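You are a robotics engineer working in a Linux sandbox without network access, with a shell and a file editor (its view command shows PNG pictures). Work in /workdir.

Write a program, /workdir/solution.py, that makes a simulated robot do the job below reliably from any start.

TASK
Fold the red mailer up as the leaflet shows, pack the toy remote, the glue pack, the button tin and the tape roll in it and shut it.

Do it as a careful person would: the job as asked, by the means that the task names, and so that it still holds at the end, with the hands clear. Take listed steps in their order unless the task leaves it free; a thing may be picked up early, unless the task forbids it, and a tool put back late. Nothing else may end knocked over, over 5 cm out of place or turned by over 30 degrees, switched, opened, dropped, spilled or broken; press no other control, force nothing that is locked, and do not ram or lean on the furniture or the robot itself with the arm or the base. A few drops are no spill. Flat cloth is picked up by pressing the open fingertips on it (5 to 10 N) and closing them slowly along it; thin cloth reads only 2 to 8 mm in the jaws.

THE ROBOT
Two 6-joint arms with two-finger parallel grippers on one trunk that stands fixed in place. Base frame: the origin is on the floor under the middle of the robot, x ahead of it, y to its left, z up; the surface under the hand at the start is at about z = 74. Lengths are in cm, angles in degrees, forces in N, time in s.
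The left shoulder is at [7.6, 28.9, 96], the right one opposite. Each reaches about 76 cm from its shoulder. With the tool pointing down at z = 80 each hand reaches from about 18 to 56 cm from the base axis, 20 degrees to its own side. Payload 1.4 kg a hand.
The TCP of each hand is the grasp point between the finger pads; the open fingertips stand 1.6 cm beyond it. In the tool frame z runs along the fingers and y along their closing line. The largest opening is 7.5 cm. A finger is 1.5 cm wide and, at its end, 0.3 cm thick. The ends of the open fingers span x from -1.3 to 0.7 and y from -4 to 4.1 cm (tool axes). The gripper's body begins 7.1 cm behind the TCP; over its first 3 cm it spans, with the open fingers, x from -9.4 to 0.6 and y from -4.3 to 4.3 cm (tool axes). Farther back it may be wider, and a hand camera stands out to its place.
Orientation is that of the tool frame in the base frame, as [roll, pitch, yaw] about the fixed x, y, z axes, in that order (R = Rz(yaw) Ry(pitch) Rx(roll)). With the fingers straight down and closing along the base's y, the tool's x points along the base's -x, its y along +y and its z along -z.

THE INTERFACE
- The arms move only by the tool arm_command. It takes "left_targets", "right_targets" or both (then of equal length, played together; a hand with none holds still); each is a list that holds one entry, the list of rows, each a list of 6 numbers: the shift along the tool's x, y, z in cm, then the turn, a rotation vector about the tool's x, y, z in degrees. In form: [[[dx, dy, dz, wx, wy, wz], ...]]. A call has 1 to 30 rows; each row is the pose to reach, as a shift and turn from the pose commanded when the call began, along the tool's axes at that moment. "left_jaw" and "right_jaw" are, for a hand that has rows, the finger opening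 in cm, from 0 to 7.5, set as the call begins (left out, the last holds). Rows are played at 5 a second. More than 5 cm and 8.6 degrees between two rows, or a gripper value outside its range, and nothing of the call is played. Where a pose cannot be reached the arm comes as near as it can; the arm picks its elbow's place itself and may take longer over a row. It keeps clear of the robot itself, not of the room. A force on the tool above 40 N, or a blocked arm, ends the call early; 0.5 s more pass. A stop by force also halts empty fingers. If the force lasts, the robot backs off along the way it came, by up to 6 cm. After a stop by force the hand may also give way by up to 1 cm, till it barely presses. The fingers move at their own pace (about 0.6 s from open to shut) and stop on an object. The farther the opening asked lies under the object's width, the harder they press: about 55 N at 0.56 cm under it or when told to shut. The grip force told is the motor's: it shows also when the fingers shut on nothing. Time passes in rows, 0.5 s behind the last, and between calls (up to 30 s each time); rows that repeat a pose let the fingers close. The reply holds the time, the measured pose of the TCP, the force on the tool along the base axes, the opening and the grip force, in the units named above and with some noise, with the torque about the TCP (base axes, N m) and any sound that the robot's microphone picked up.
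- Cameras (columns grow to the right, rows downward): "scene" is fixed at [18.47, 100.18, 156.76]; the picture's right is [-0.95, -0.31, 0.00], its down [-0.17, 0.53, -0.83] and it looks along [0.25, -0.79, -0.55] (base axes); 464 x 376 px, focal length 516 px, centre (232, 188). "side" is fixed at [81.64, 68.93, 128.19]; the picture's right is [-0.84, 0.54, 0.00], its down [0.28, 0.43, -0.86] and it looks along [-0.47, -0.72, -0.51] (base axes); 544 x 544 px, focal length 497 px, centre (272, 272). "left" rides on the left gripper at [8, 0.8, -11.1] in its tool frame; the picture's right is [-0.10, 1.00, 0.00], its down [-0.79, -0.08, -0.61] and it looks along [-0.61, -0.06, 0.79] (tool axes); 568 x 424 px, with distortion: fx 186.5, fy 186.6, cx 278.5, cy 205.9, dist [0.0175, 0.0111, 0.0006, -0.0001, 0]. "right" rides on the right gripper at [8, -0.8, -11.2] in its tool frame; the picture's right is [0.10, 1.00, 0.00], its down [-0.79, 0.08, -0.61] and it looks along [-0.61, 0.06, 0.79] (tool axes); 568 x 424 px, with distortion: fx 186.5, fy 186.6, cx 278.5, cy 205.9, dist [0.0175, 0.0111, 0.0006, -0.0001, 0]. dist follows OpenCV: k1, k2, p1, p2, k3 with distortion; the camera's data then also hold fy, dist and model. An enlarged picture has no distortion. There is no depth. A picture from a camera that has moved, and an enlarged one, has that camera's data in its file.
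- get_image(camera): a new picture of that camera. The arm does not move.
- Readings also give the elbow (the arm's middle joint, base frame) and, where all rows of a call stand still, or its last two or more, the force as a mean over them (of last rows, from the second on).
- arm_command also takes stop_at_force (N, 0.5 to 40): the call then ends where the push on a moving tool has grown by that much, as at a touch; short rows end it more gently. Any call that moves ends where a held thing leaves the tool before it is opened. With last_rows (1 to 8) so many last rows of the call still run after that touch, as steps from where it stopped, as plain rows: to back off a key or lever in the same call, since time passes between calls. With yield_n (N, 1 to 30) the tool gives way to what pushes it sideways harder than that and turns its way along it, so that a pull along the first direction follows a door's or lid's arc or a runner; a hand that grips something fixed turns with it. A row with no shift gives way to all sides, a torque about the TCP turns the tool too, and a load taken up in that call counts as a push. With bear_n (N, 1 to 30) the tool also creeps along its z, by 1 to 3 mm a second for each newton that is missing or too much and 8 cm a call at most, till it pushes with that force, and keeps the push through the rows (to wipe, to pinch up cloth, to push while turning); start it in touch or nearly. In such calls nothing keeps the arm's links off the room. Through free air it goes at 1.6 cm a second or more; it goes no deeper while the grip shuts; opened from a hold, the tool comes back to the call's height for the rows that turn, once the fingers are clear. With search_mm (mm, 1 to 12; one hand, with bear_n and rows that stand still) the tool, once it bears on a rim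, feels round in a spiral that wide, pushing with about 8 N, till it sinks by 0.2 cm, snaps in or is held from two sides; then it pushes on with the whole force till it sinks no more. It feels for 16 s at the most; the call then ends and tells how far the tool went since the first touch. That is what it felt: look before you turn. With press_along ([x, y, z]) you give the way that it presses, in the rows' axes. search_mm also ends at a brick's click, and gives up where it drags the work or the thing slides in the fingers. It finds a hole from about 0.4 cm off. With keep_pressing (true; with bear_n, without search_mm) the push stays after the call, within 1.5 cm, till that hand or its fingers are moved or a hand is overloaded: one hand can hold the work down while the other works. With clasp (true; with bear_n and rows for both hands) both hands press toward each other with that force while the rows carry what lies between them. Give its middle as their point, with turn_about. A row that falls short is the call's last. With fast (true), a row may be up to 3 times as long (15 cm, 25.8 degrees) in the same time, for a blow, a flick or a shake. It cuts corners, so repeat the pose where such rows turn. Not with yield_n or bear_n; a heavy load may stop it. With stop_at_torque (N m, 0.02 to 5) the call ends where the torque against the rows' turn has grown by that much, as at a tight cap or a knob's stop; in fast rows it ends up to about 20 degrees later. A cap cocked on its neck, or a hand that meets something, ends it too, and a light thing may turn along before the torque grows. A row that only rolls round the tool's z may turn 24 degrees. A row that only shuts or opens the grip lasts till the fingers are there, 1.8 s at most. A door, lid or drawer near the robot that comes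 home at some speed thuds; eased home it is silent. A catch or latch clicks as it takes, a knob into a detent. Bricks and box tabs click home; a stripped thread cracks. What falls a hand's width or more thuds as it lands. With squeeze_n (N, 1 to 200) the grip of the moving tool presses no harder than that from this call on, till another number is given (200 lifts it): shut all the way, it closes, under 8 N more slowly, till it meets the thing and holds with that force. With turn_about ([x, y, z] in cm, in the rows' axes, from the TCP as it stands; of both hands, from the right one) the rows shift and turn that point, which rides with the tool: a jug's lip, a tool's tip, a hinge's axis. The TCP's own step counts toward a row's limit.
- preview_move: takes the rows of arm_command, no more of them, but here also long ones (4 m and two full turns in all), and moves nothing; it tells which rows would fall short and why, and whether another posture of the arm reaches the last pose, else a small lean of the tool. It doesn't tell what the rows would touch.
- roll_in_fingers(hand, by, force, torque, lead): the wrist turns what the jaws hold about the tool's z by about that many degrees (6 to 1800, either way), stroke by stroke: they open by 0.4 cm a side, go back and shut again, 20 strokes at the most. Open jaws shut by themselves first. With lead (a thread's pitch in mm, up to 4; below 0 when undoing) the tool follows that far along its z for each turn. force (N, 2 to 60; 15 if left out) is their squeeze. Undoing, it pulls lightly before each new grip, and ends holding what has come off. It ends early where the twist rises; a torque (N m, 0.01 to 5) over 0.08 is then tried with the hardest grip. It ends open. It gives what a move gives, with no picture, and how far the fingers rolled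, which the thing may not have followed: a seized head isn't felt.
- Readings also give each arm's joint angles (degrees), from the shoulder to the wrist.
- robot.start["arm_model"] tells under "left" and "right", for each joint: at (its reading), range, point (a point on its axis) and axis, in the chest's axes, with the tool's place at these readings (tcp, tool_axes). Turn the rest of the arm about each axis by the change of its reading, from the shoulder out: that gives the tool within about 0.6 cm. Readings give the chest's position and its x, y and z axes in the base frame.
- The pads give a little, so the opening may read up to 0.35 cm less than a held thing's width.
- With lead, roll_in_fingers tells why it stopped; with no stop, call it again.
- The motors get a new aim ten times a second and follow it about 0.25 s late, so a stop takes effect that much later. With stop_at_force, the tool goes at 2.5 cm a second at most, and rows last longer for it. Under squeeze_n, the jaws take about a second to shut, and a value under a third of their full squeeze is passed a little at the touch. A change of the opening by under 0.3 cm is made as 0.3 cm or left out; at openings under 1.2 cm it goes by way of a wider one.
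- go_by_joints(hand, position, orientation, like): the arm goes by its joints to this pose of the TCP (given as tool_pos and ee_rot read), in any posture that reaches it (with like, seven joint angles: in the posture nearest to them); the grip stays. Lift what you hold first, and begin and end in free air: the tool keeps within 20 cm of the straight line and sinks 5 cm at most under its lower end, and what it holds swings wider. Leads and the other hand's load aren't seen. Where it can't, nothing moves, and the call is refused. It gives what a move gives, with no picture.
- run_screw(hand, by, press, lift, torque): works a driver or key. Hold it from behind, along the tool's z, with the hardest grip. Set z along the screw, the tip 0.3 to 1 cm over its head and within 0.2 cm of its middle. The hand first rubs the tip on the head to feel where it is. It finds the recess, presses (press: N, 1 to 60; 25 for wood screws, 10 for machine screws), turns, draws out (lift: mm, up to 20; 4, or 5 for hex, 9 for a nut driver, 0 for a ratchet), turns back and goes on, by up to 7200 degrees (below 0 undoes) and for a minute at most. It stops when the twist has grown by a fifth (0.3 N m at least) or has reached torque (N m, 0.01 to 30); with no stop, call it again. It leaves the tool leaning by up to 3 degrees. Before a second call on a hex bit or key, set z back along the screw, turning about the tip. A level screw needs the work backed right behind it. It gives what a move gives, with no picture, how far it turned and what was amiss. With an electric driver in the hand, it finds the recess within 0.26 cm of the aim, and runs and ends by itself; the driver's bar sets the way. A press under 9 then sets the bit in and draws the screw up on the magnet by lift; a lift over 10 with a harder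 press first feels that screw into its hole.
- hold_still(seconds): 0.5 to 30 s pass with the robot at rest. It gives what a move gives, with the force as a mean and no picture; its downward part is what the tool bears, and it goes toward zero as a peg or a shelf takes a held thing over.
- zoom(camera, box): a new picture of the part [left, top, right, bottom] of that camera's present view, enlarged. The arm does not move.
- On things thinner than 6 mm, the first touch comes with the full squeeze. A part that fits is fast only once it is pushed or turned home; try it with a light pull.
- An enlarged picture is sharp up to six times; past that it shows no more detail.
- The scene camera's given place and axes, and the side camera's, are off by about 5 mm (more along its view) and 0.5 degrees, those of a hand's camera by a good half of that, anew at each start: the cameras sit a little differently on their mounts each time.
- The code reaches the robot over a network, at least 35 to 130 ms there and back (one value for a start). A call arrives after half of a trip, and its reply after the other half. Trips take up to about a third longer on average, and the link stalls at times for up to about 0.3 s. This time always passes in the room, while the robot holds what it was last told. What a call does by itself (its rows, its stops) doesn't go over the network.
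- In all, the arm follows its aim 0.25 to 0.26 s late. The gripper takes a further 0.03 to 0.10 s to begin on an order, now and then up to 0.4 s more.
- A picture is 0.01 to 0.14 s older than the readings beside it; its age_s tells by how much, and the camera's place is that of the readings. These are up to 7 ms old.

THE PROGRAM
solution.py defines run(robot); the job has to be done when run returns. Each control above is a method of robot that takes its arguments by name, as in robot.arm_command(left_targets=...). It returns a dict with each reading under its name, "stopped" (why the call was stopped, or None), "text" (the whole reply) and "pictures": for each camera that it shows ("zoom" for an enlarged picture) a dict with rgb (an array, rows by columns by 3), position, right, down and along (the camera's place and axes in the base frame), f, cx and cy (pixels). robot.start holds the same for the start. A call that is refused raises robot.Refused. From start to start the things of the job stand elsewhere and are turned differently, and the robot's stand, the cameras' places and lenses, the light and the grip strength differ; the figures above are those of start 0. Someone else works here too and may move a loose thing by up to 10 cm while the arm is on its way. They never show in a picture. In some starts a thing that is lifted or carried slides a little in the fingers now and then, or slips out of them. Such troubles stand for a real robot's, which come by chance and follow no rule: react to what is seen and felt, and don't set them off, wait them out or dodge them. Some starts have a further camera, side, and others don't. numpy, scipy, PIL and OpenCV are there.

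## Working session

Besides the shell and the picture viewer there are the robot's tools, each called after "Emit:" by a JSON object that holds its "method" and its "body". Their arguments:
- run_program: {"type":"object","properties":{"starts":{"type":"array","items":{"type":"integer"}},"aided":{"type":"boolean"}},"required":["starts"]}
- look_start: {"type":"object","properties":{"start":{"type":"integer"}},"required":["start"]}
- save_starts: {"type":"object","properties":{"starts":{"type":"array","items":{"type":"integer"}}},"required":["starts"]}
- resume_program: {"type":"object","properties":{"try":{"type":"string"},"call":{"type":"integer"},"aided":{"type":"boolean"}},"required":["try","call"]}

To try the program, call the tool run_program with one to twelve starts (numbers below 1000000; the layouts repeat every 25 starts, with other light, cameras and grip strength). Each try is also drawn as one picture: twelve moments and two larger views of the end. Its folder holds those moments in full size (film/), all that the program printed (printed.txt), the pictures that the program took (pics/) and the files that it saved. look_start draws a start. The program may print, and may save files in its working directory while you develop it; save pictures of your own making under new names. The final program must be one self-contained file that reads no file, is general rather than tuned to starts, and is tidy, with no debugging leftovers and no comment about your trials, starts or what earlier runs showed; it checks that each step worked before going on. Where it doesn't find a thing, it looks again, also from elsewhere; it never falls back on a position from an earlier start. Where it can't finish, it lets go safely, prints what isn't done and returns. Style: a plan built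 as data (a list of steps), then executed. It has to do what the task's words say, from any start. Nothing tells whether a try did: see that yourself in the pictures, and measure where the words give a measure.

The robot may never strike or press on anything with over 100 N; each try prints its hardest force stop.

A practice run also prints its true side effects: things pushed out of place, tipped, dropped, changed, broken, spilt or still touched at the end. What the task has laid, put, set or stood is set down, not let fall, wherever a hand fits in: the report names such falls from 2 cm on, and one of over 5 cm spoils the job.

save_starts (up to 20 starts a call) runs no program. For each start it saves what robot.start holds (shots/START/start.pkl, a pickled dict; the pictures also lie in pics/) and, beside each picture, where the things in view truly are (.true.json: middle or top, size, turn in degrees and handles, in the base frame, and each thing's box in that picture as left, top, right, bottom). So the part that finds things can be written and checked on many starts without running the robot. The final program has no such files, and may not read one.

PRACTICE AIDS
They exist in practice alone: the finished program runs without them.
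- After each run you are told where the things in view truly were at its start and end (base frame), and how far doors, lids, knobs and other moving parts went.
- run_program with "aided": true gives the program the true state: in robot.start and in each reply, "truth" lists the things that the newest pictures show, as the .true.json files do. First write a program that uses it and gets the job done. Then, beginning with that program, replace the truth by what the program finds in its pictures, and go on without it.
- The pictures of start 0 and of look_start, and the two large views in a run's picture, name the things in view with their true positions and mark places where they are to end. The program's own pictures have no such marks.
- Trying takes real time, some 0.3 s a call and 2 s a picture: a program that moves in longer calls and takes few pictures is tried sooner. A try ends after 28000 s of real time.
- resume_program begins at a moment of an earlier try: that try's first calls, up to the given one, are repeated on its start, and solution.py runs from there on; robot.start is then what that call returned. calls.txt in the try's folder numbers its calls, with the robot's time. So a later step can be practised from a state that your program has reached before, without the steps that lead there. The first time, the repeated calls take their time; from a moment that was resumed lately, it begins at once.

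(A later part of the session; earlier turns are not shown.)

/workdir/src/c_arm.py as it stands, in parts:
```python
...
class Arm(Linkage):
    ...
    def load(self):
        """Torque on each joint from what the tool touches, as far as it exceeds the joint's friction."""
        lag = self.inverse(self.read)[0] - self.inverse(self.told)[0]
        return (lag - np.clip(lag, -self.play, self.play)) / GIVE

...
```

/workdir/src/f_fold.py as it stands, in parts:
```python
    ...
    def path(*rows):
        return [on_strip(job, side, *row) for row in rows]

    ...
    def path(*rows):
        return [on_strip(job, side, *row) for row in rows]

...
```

View /workdir/runs/108_start132/film.png

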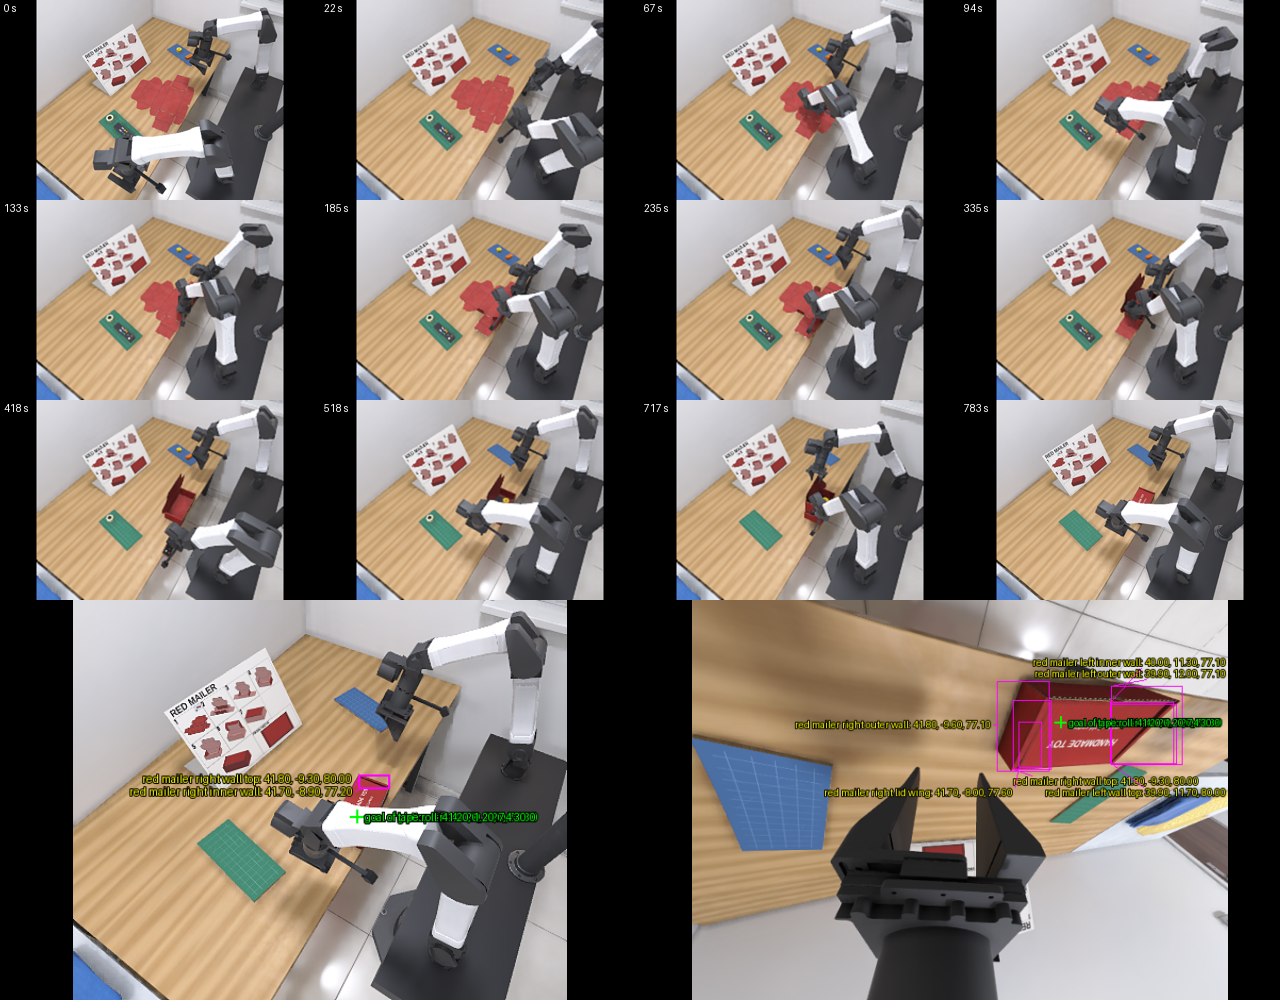

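```bash
cd /workdir; cat > /tmp/mont108.py <<'EOF'
import glob, os, re, json
from PIL import Image, ImageDraw
import numpy as np
def pics(d):
    return sorted(glob.glob(d+'/pics/*.png'), key=lambda p:(int(os.path.basename(p).split('_')[0]), p))
def mont(items, name, cols, size):
    rows=(len(items)+cols-1)//cols
    M=Image.new('RGB',(cols*size[0],rows*size[1]))
    for i,(lab,im) in enumerate(items):
        im=im.resize(size,Image.LANCZOS); ImageDraw.Draw(im).text((4,4),lab,fill=(255,255,0))
        M.paste(im,((i%cols)*size[0],(i//cols)*size[1]))
    M.save(name)
tray=[]
for s in range(124,136):
    d=f'runs/108_start{s}'
    best=None
    for p in pics(d):
        if 'left' in p or 'right' in p:
            j=json.load(open(p[:-4]+'.json')) if os.path.exists(p[:-4]+'.json') else None
            if j is None: continue
            pos=np.array(j['position']); al=np.array(j['along'])
            n=int(os.path.basename(p).split('_')[0])
            others=[q for q in pics(d) if int(os.path.basename(q).split('_')[0]) in (n-1,n+1) and ('left' in q or 'right' in q)]
            if abs(pos[1])<22 and not others and al[2]<-0.5: best=p
    print(s,best)
    tray.append((f'{s} {os.path.basename(best)}',Image.open(best).convert('RGB')))
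mont(tray,'/tmp/tray108.png',3,(520,388))
for r,rng in (('107',range(112,124)),('108',range(124,136))):
    fin=[]
    for s in rng:
        z=[p for p in pics(f'runs/{r}_start{s}') if 'zoom' in p][-1]
        fin.append((f'{s} {os.path.basename(z)}',Image.open(z).convert('RGB')))
    print(fin[0][1].size)
    mont(fin,f'/tmp/fin{r}.png',4,(400,340))
EOF
python /tmp/mont108.py
```

```text
124 runs/108_start124/pics/399_left.png
125 runs/108_start125/pics/397_left.png
126 runs/108_start126/pics/397_left.png
127 runs/108_start127/pics/392_left.png
128 runs/108_start128/pics/394_left.png
129 runs/108_start129/pics/368_left.png
130 runs/108_start130/pics/425_left.png
131 runs/108_start131/pics/389_left.png
132 runs/108_start132/pics/402_left.png
133 runs/108_start133/pics/392_left.png
134 runs/108_start134/pics/410_left.png
135 runs/108_start135/pics/377_left.png
(464, 376)
(464, 376)
```

View /tmp/tray108.png

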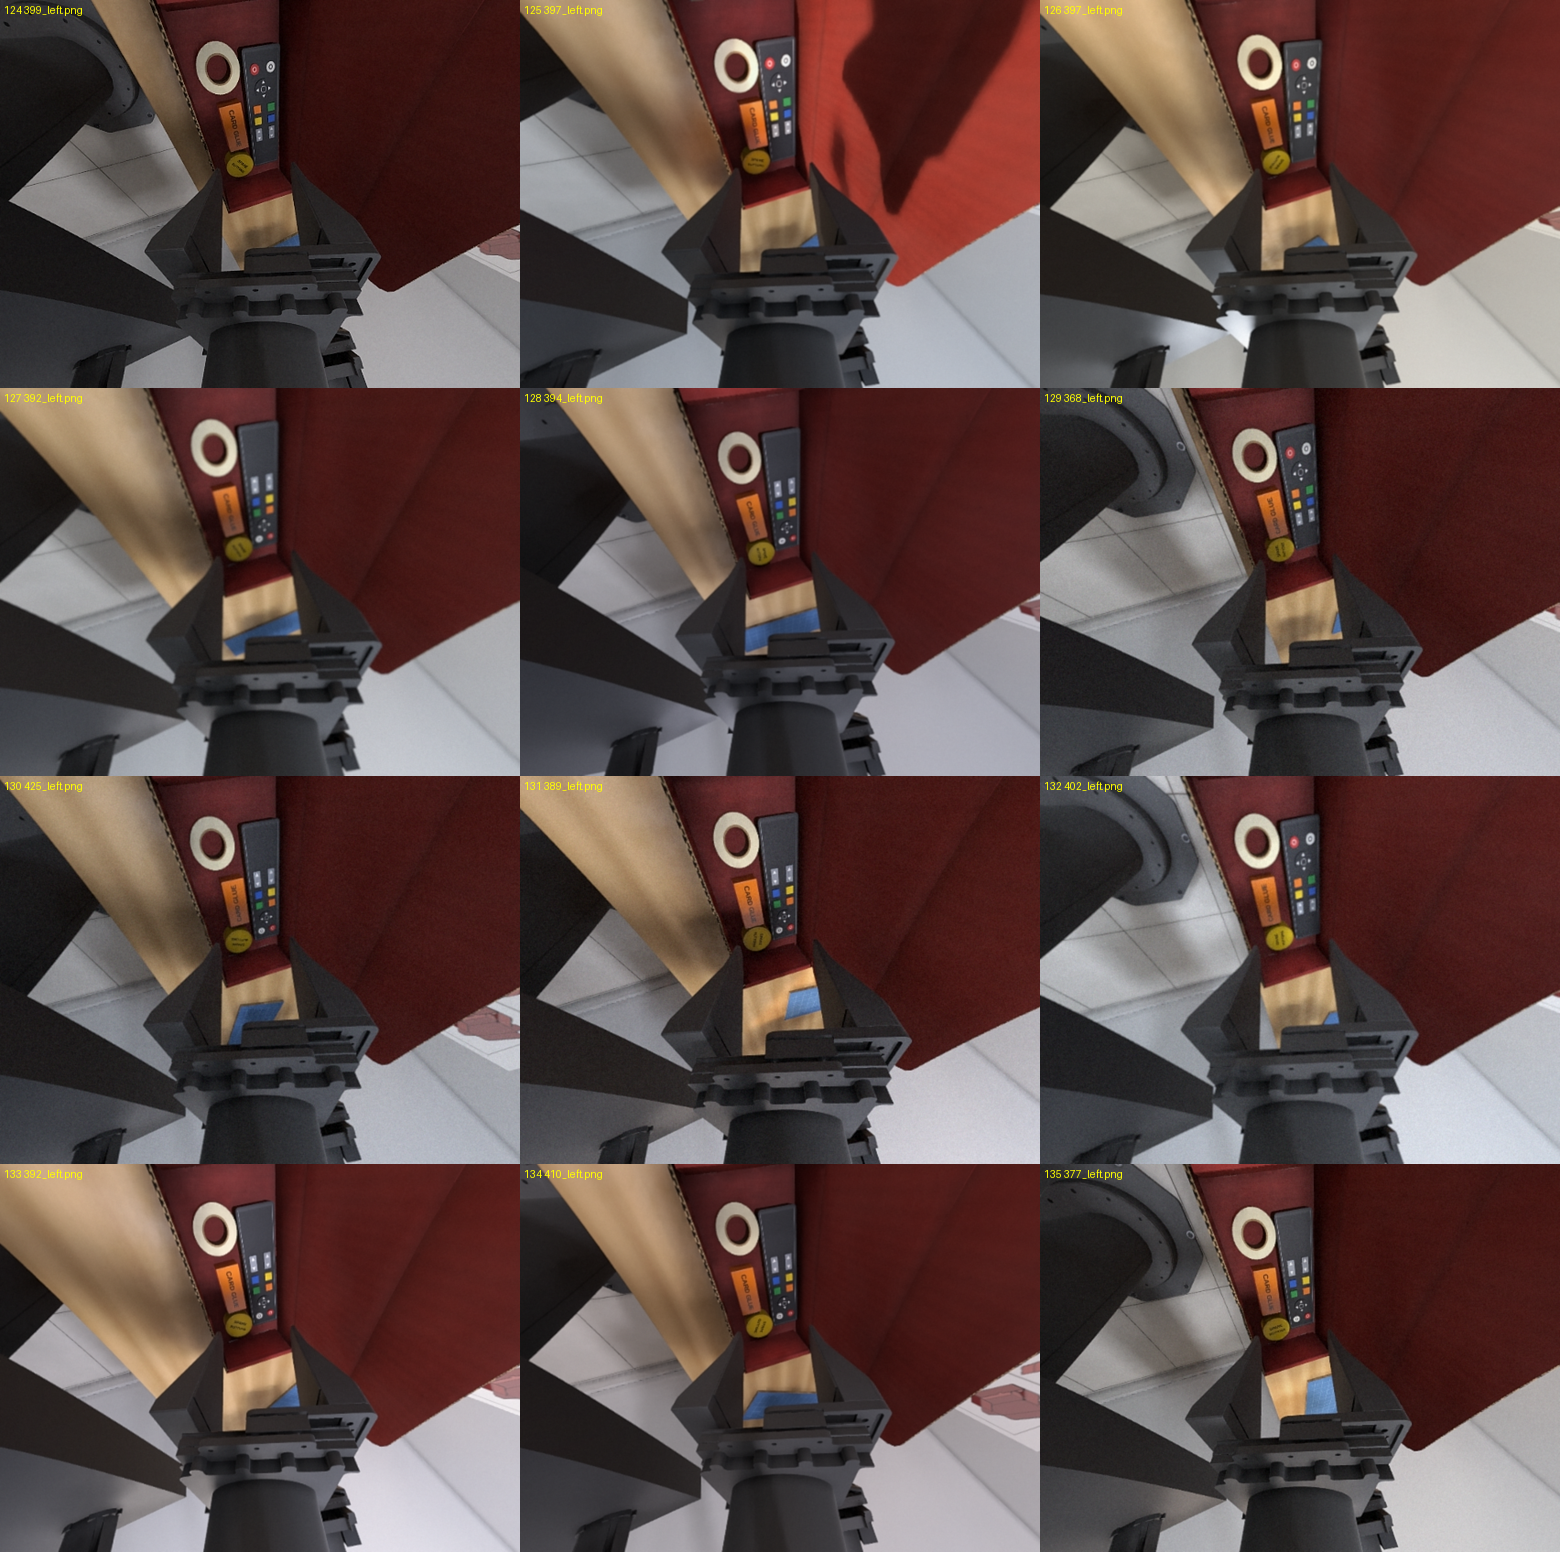

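View /tmp/fin108.png

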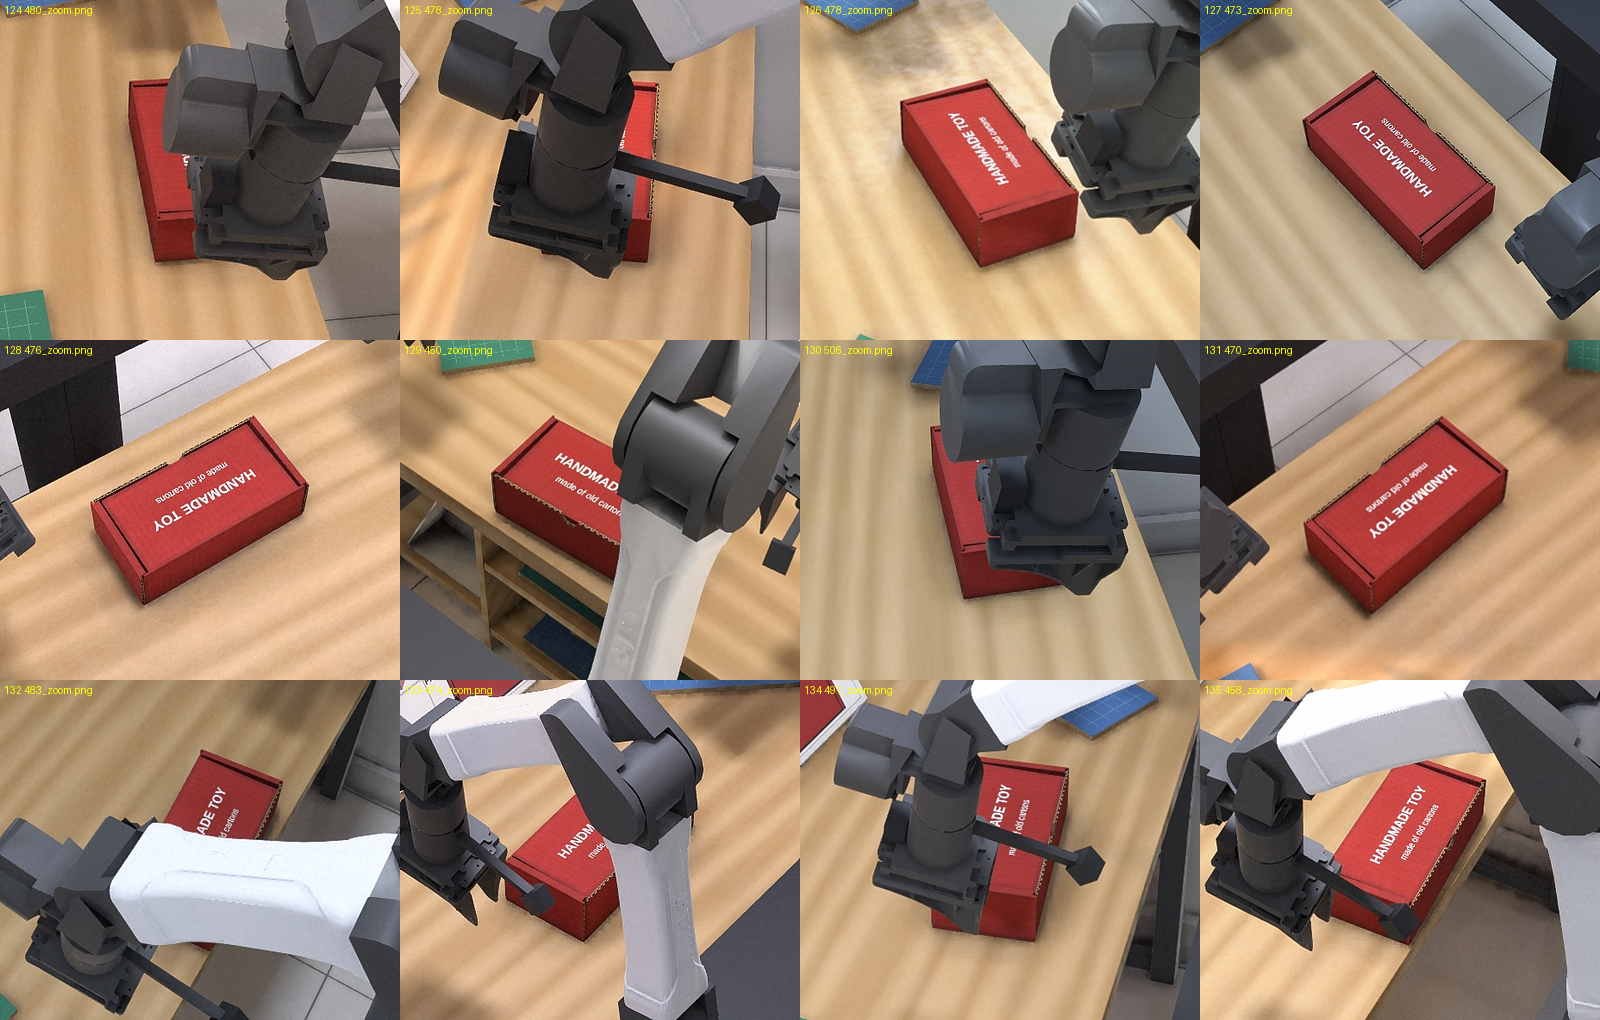

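View /tmp/fin107.png

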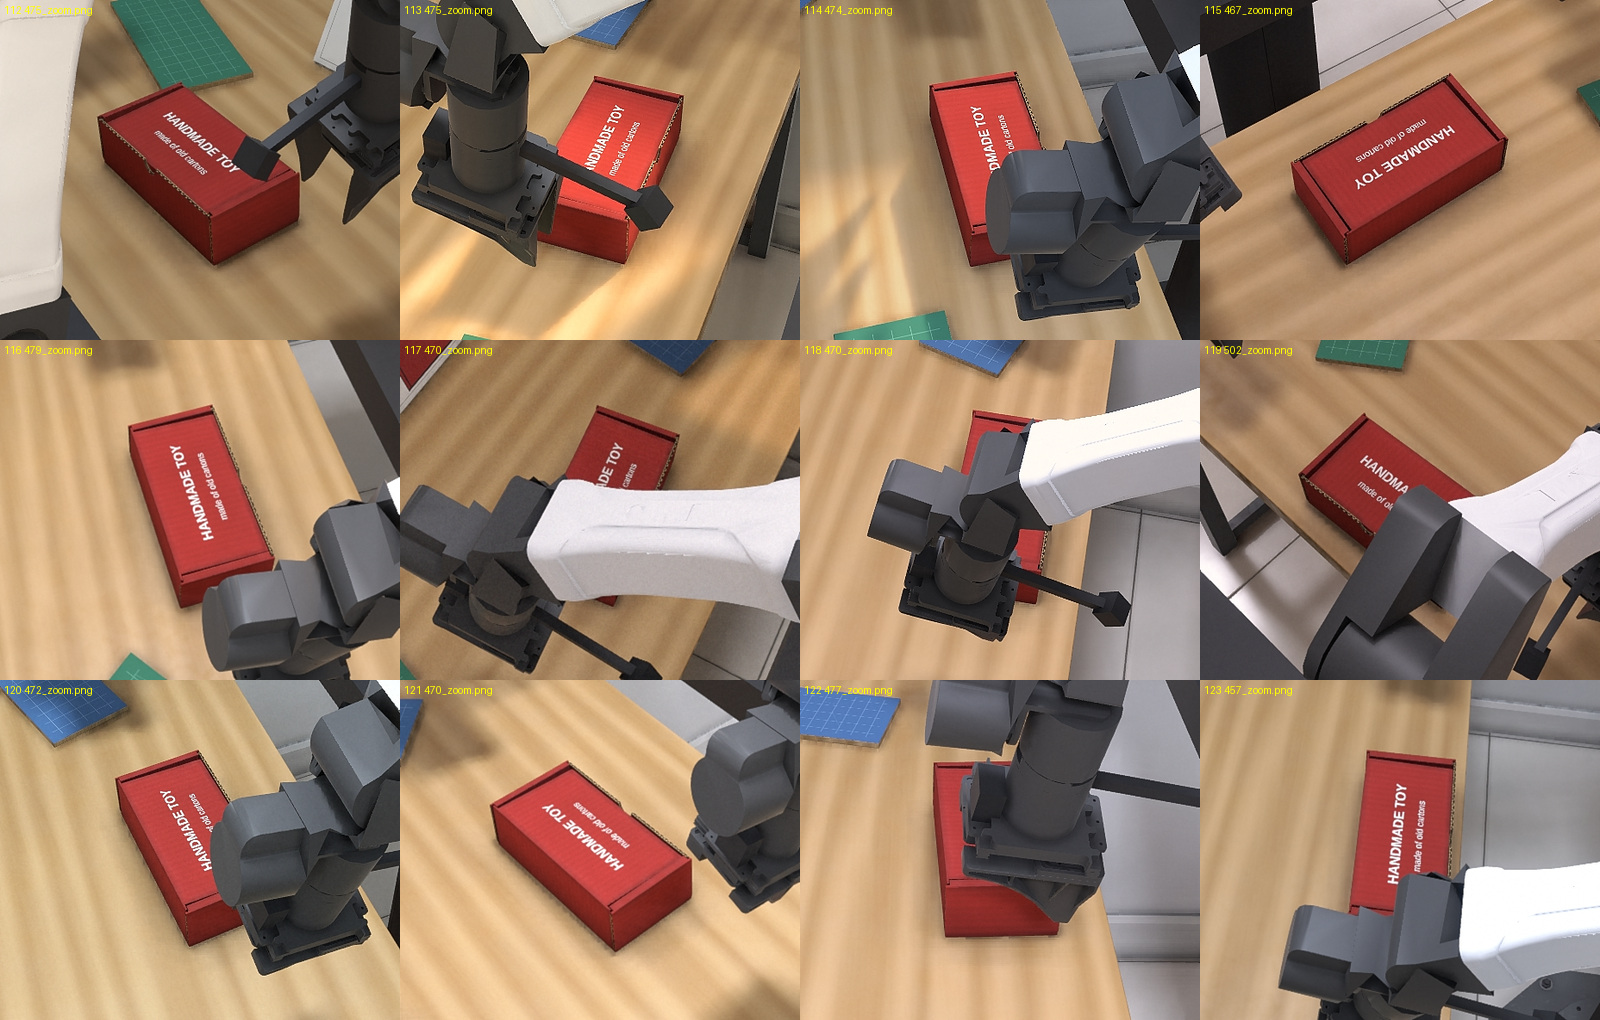

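```bash
cd /workdir; sed -n 312,350p runs/108_start132/calls.txt | tr '\n' ';'; python - <<'EOF'
from PIL import Image, ImageDraw
n=['358_left','362_left','378_left','381_left','384_left','388_left']
M=Image.new('RGB',(568*3,424*2))
for i,k in enumerate(n):
    im=Image.open(f'/workdir/runs/108_start132/pics/{k}.png').convert('RGB'); ImageDraw.Draw(im).text((4,4),k,fill=(255,255,0)); M.paste(im,(i%3*568,i//3*424))
M.save('/tmp/slip132.png')
EOF
python -m py_compile solution.py && md5sum solution.py
```

```text
312 520.2 s get_image;313 523.0 s arm_command;314 523.0 s get_image;315 523.1 s get_image;316 525.8 s arm_command;317 525.9 s get_image;318 526.0 s get_image;319 528.5 s arm_command;320 531.3 s arm_command;321 531.3 s get_image;322 532.7 s arm_command;323 534.8 s arm_command;324 535.8 s arm_command;325 539.0 s arm_command;326 542.0 s arm_command;327 545.2 s arm_command;328 546.3 s arm_command;329 547.7 s arm_command;330 549.8 s arm_command;331 551.0 s arm_command;332 552.4 s arm_command;333 554.3 s arm_command;334 555.0 s arm_command;335 555.1 s zoom;336 555.2 s get_image;337 555.2 s get_image;338 557.4 s arm_command;339 557.5 s get_image;340 557.5 s get_image;341 560.4 s arm_command;342 560.4 s get_image;343 560.5 s get_image;344 563.4 s arm_command;345 566.9 s arm_command;346 566.9 s get_image;347 568.1 s arm_command;348 570.2 s arm_command;349 571.4 s arm_command;350 574.2 s arm_command;ed066fcb444c22a8c16f2e13292658e4  solution.py
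```

View /tmp/slip132.png

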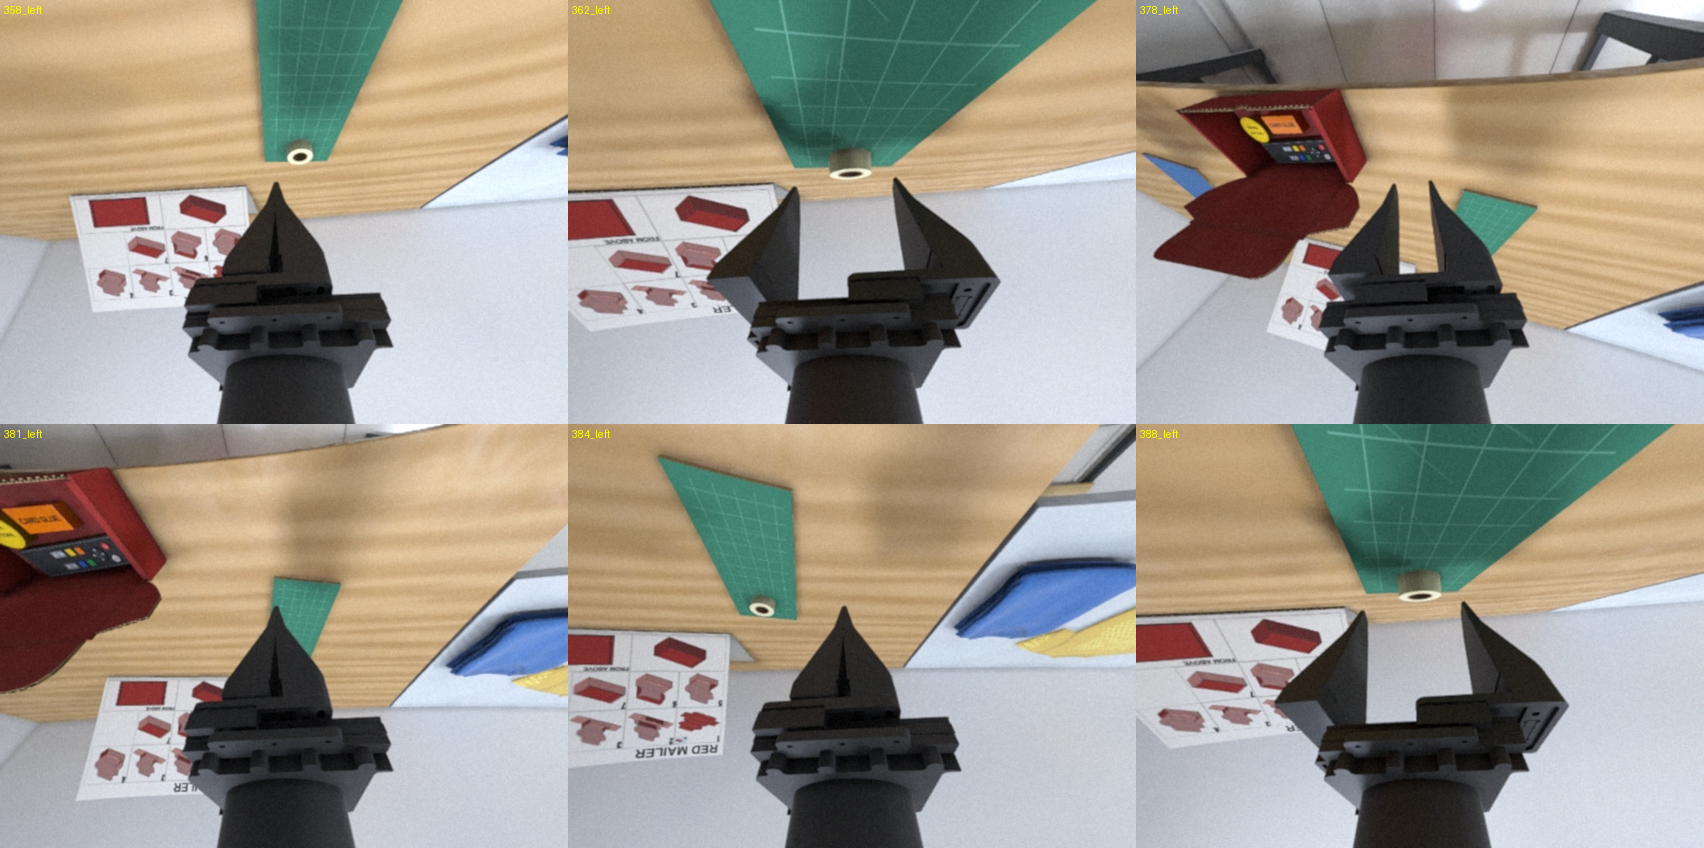

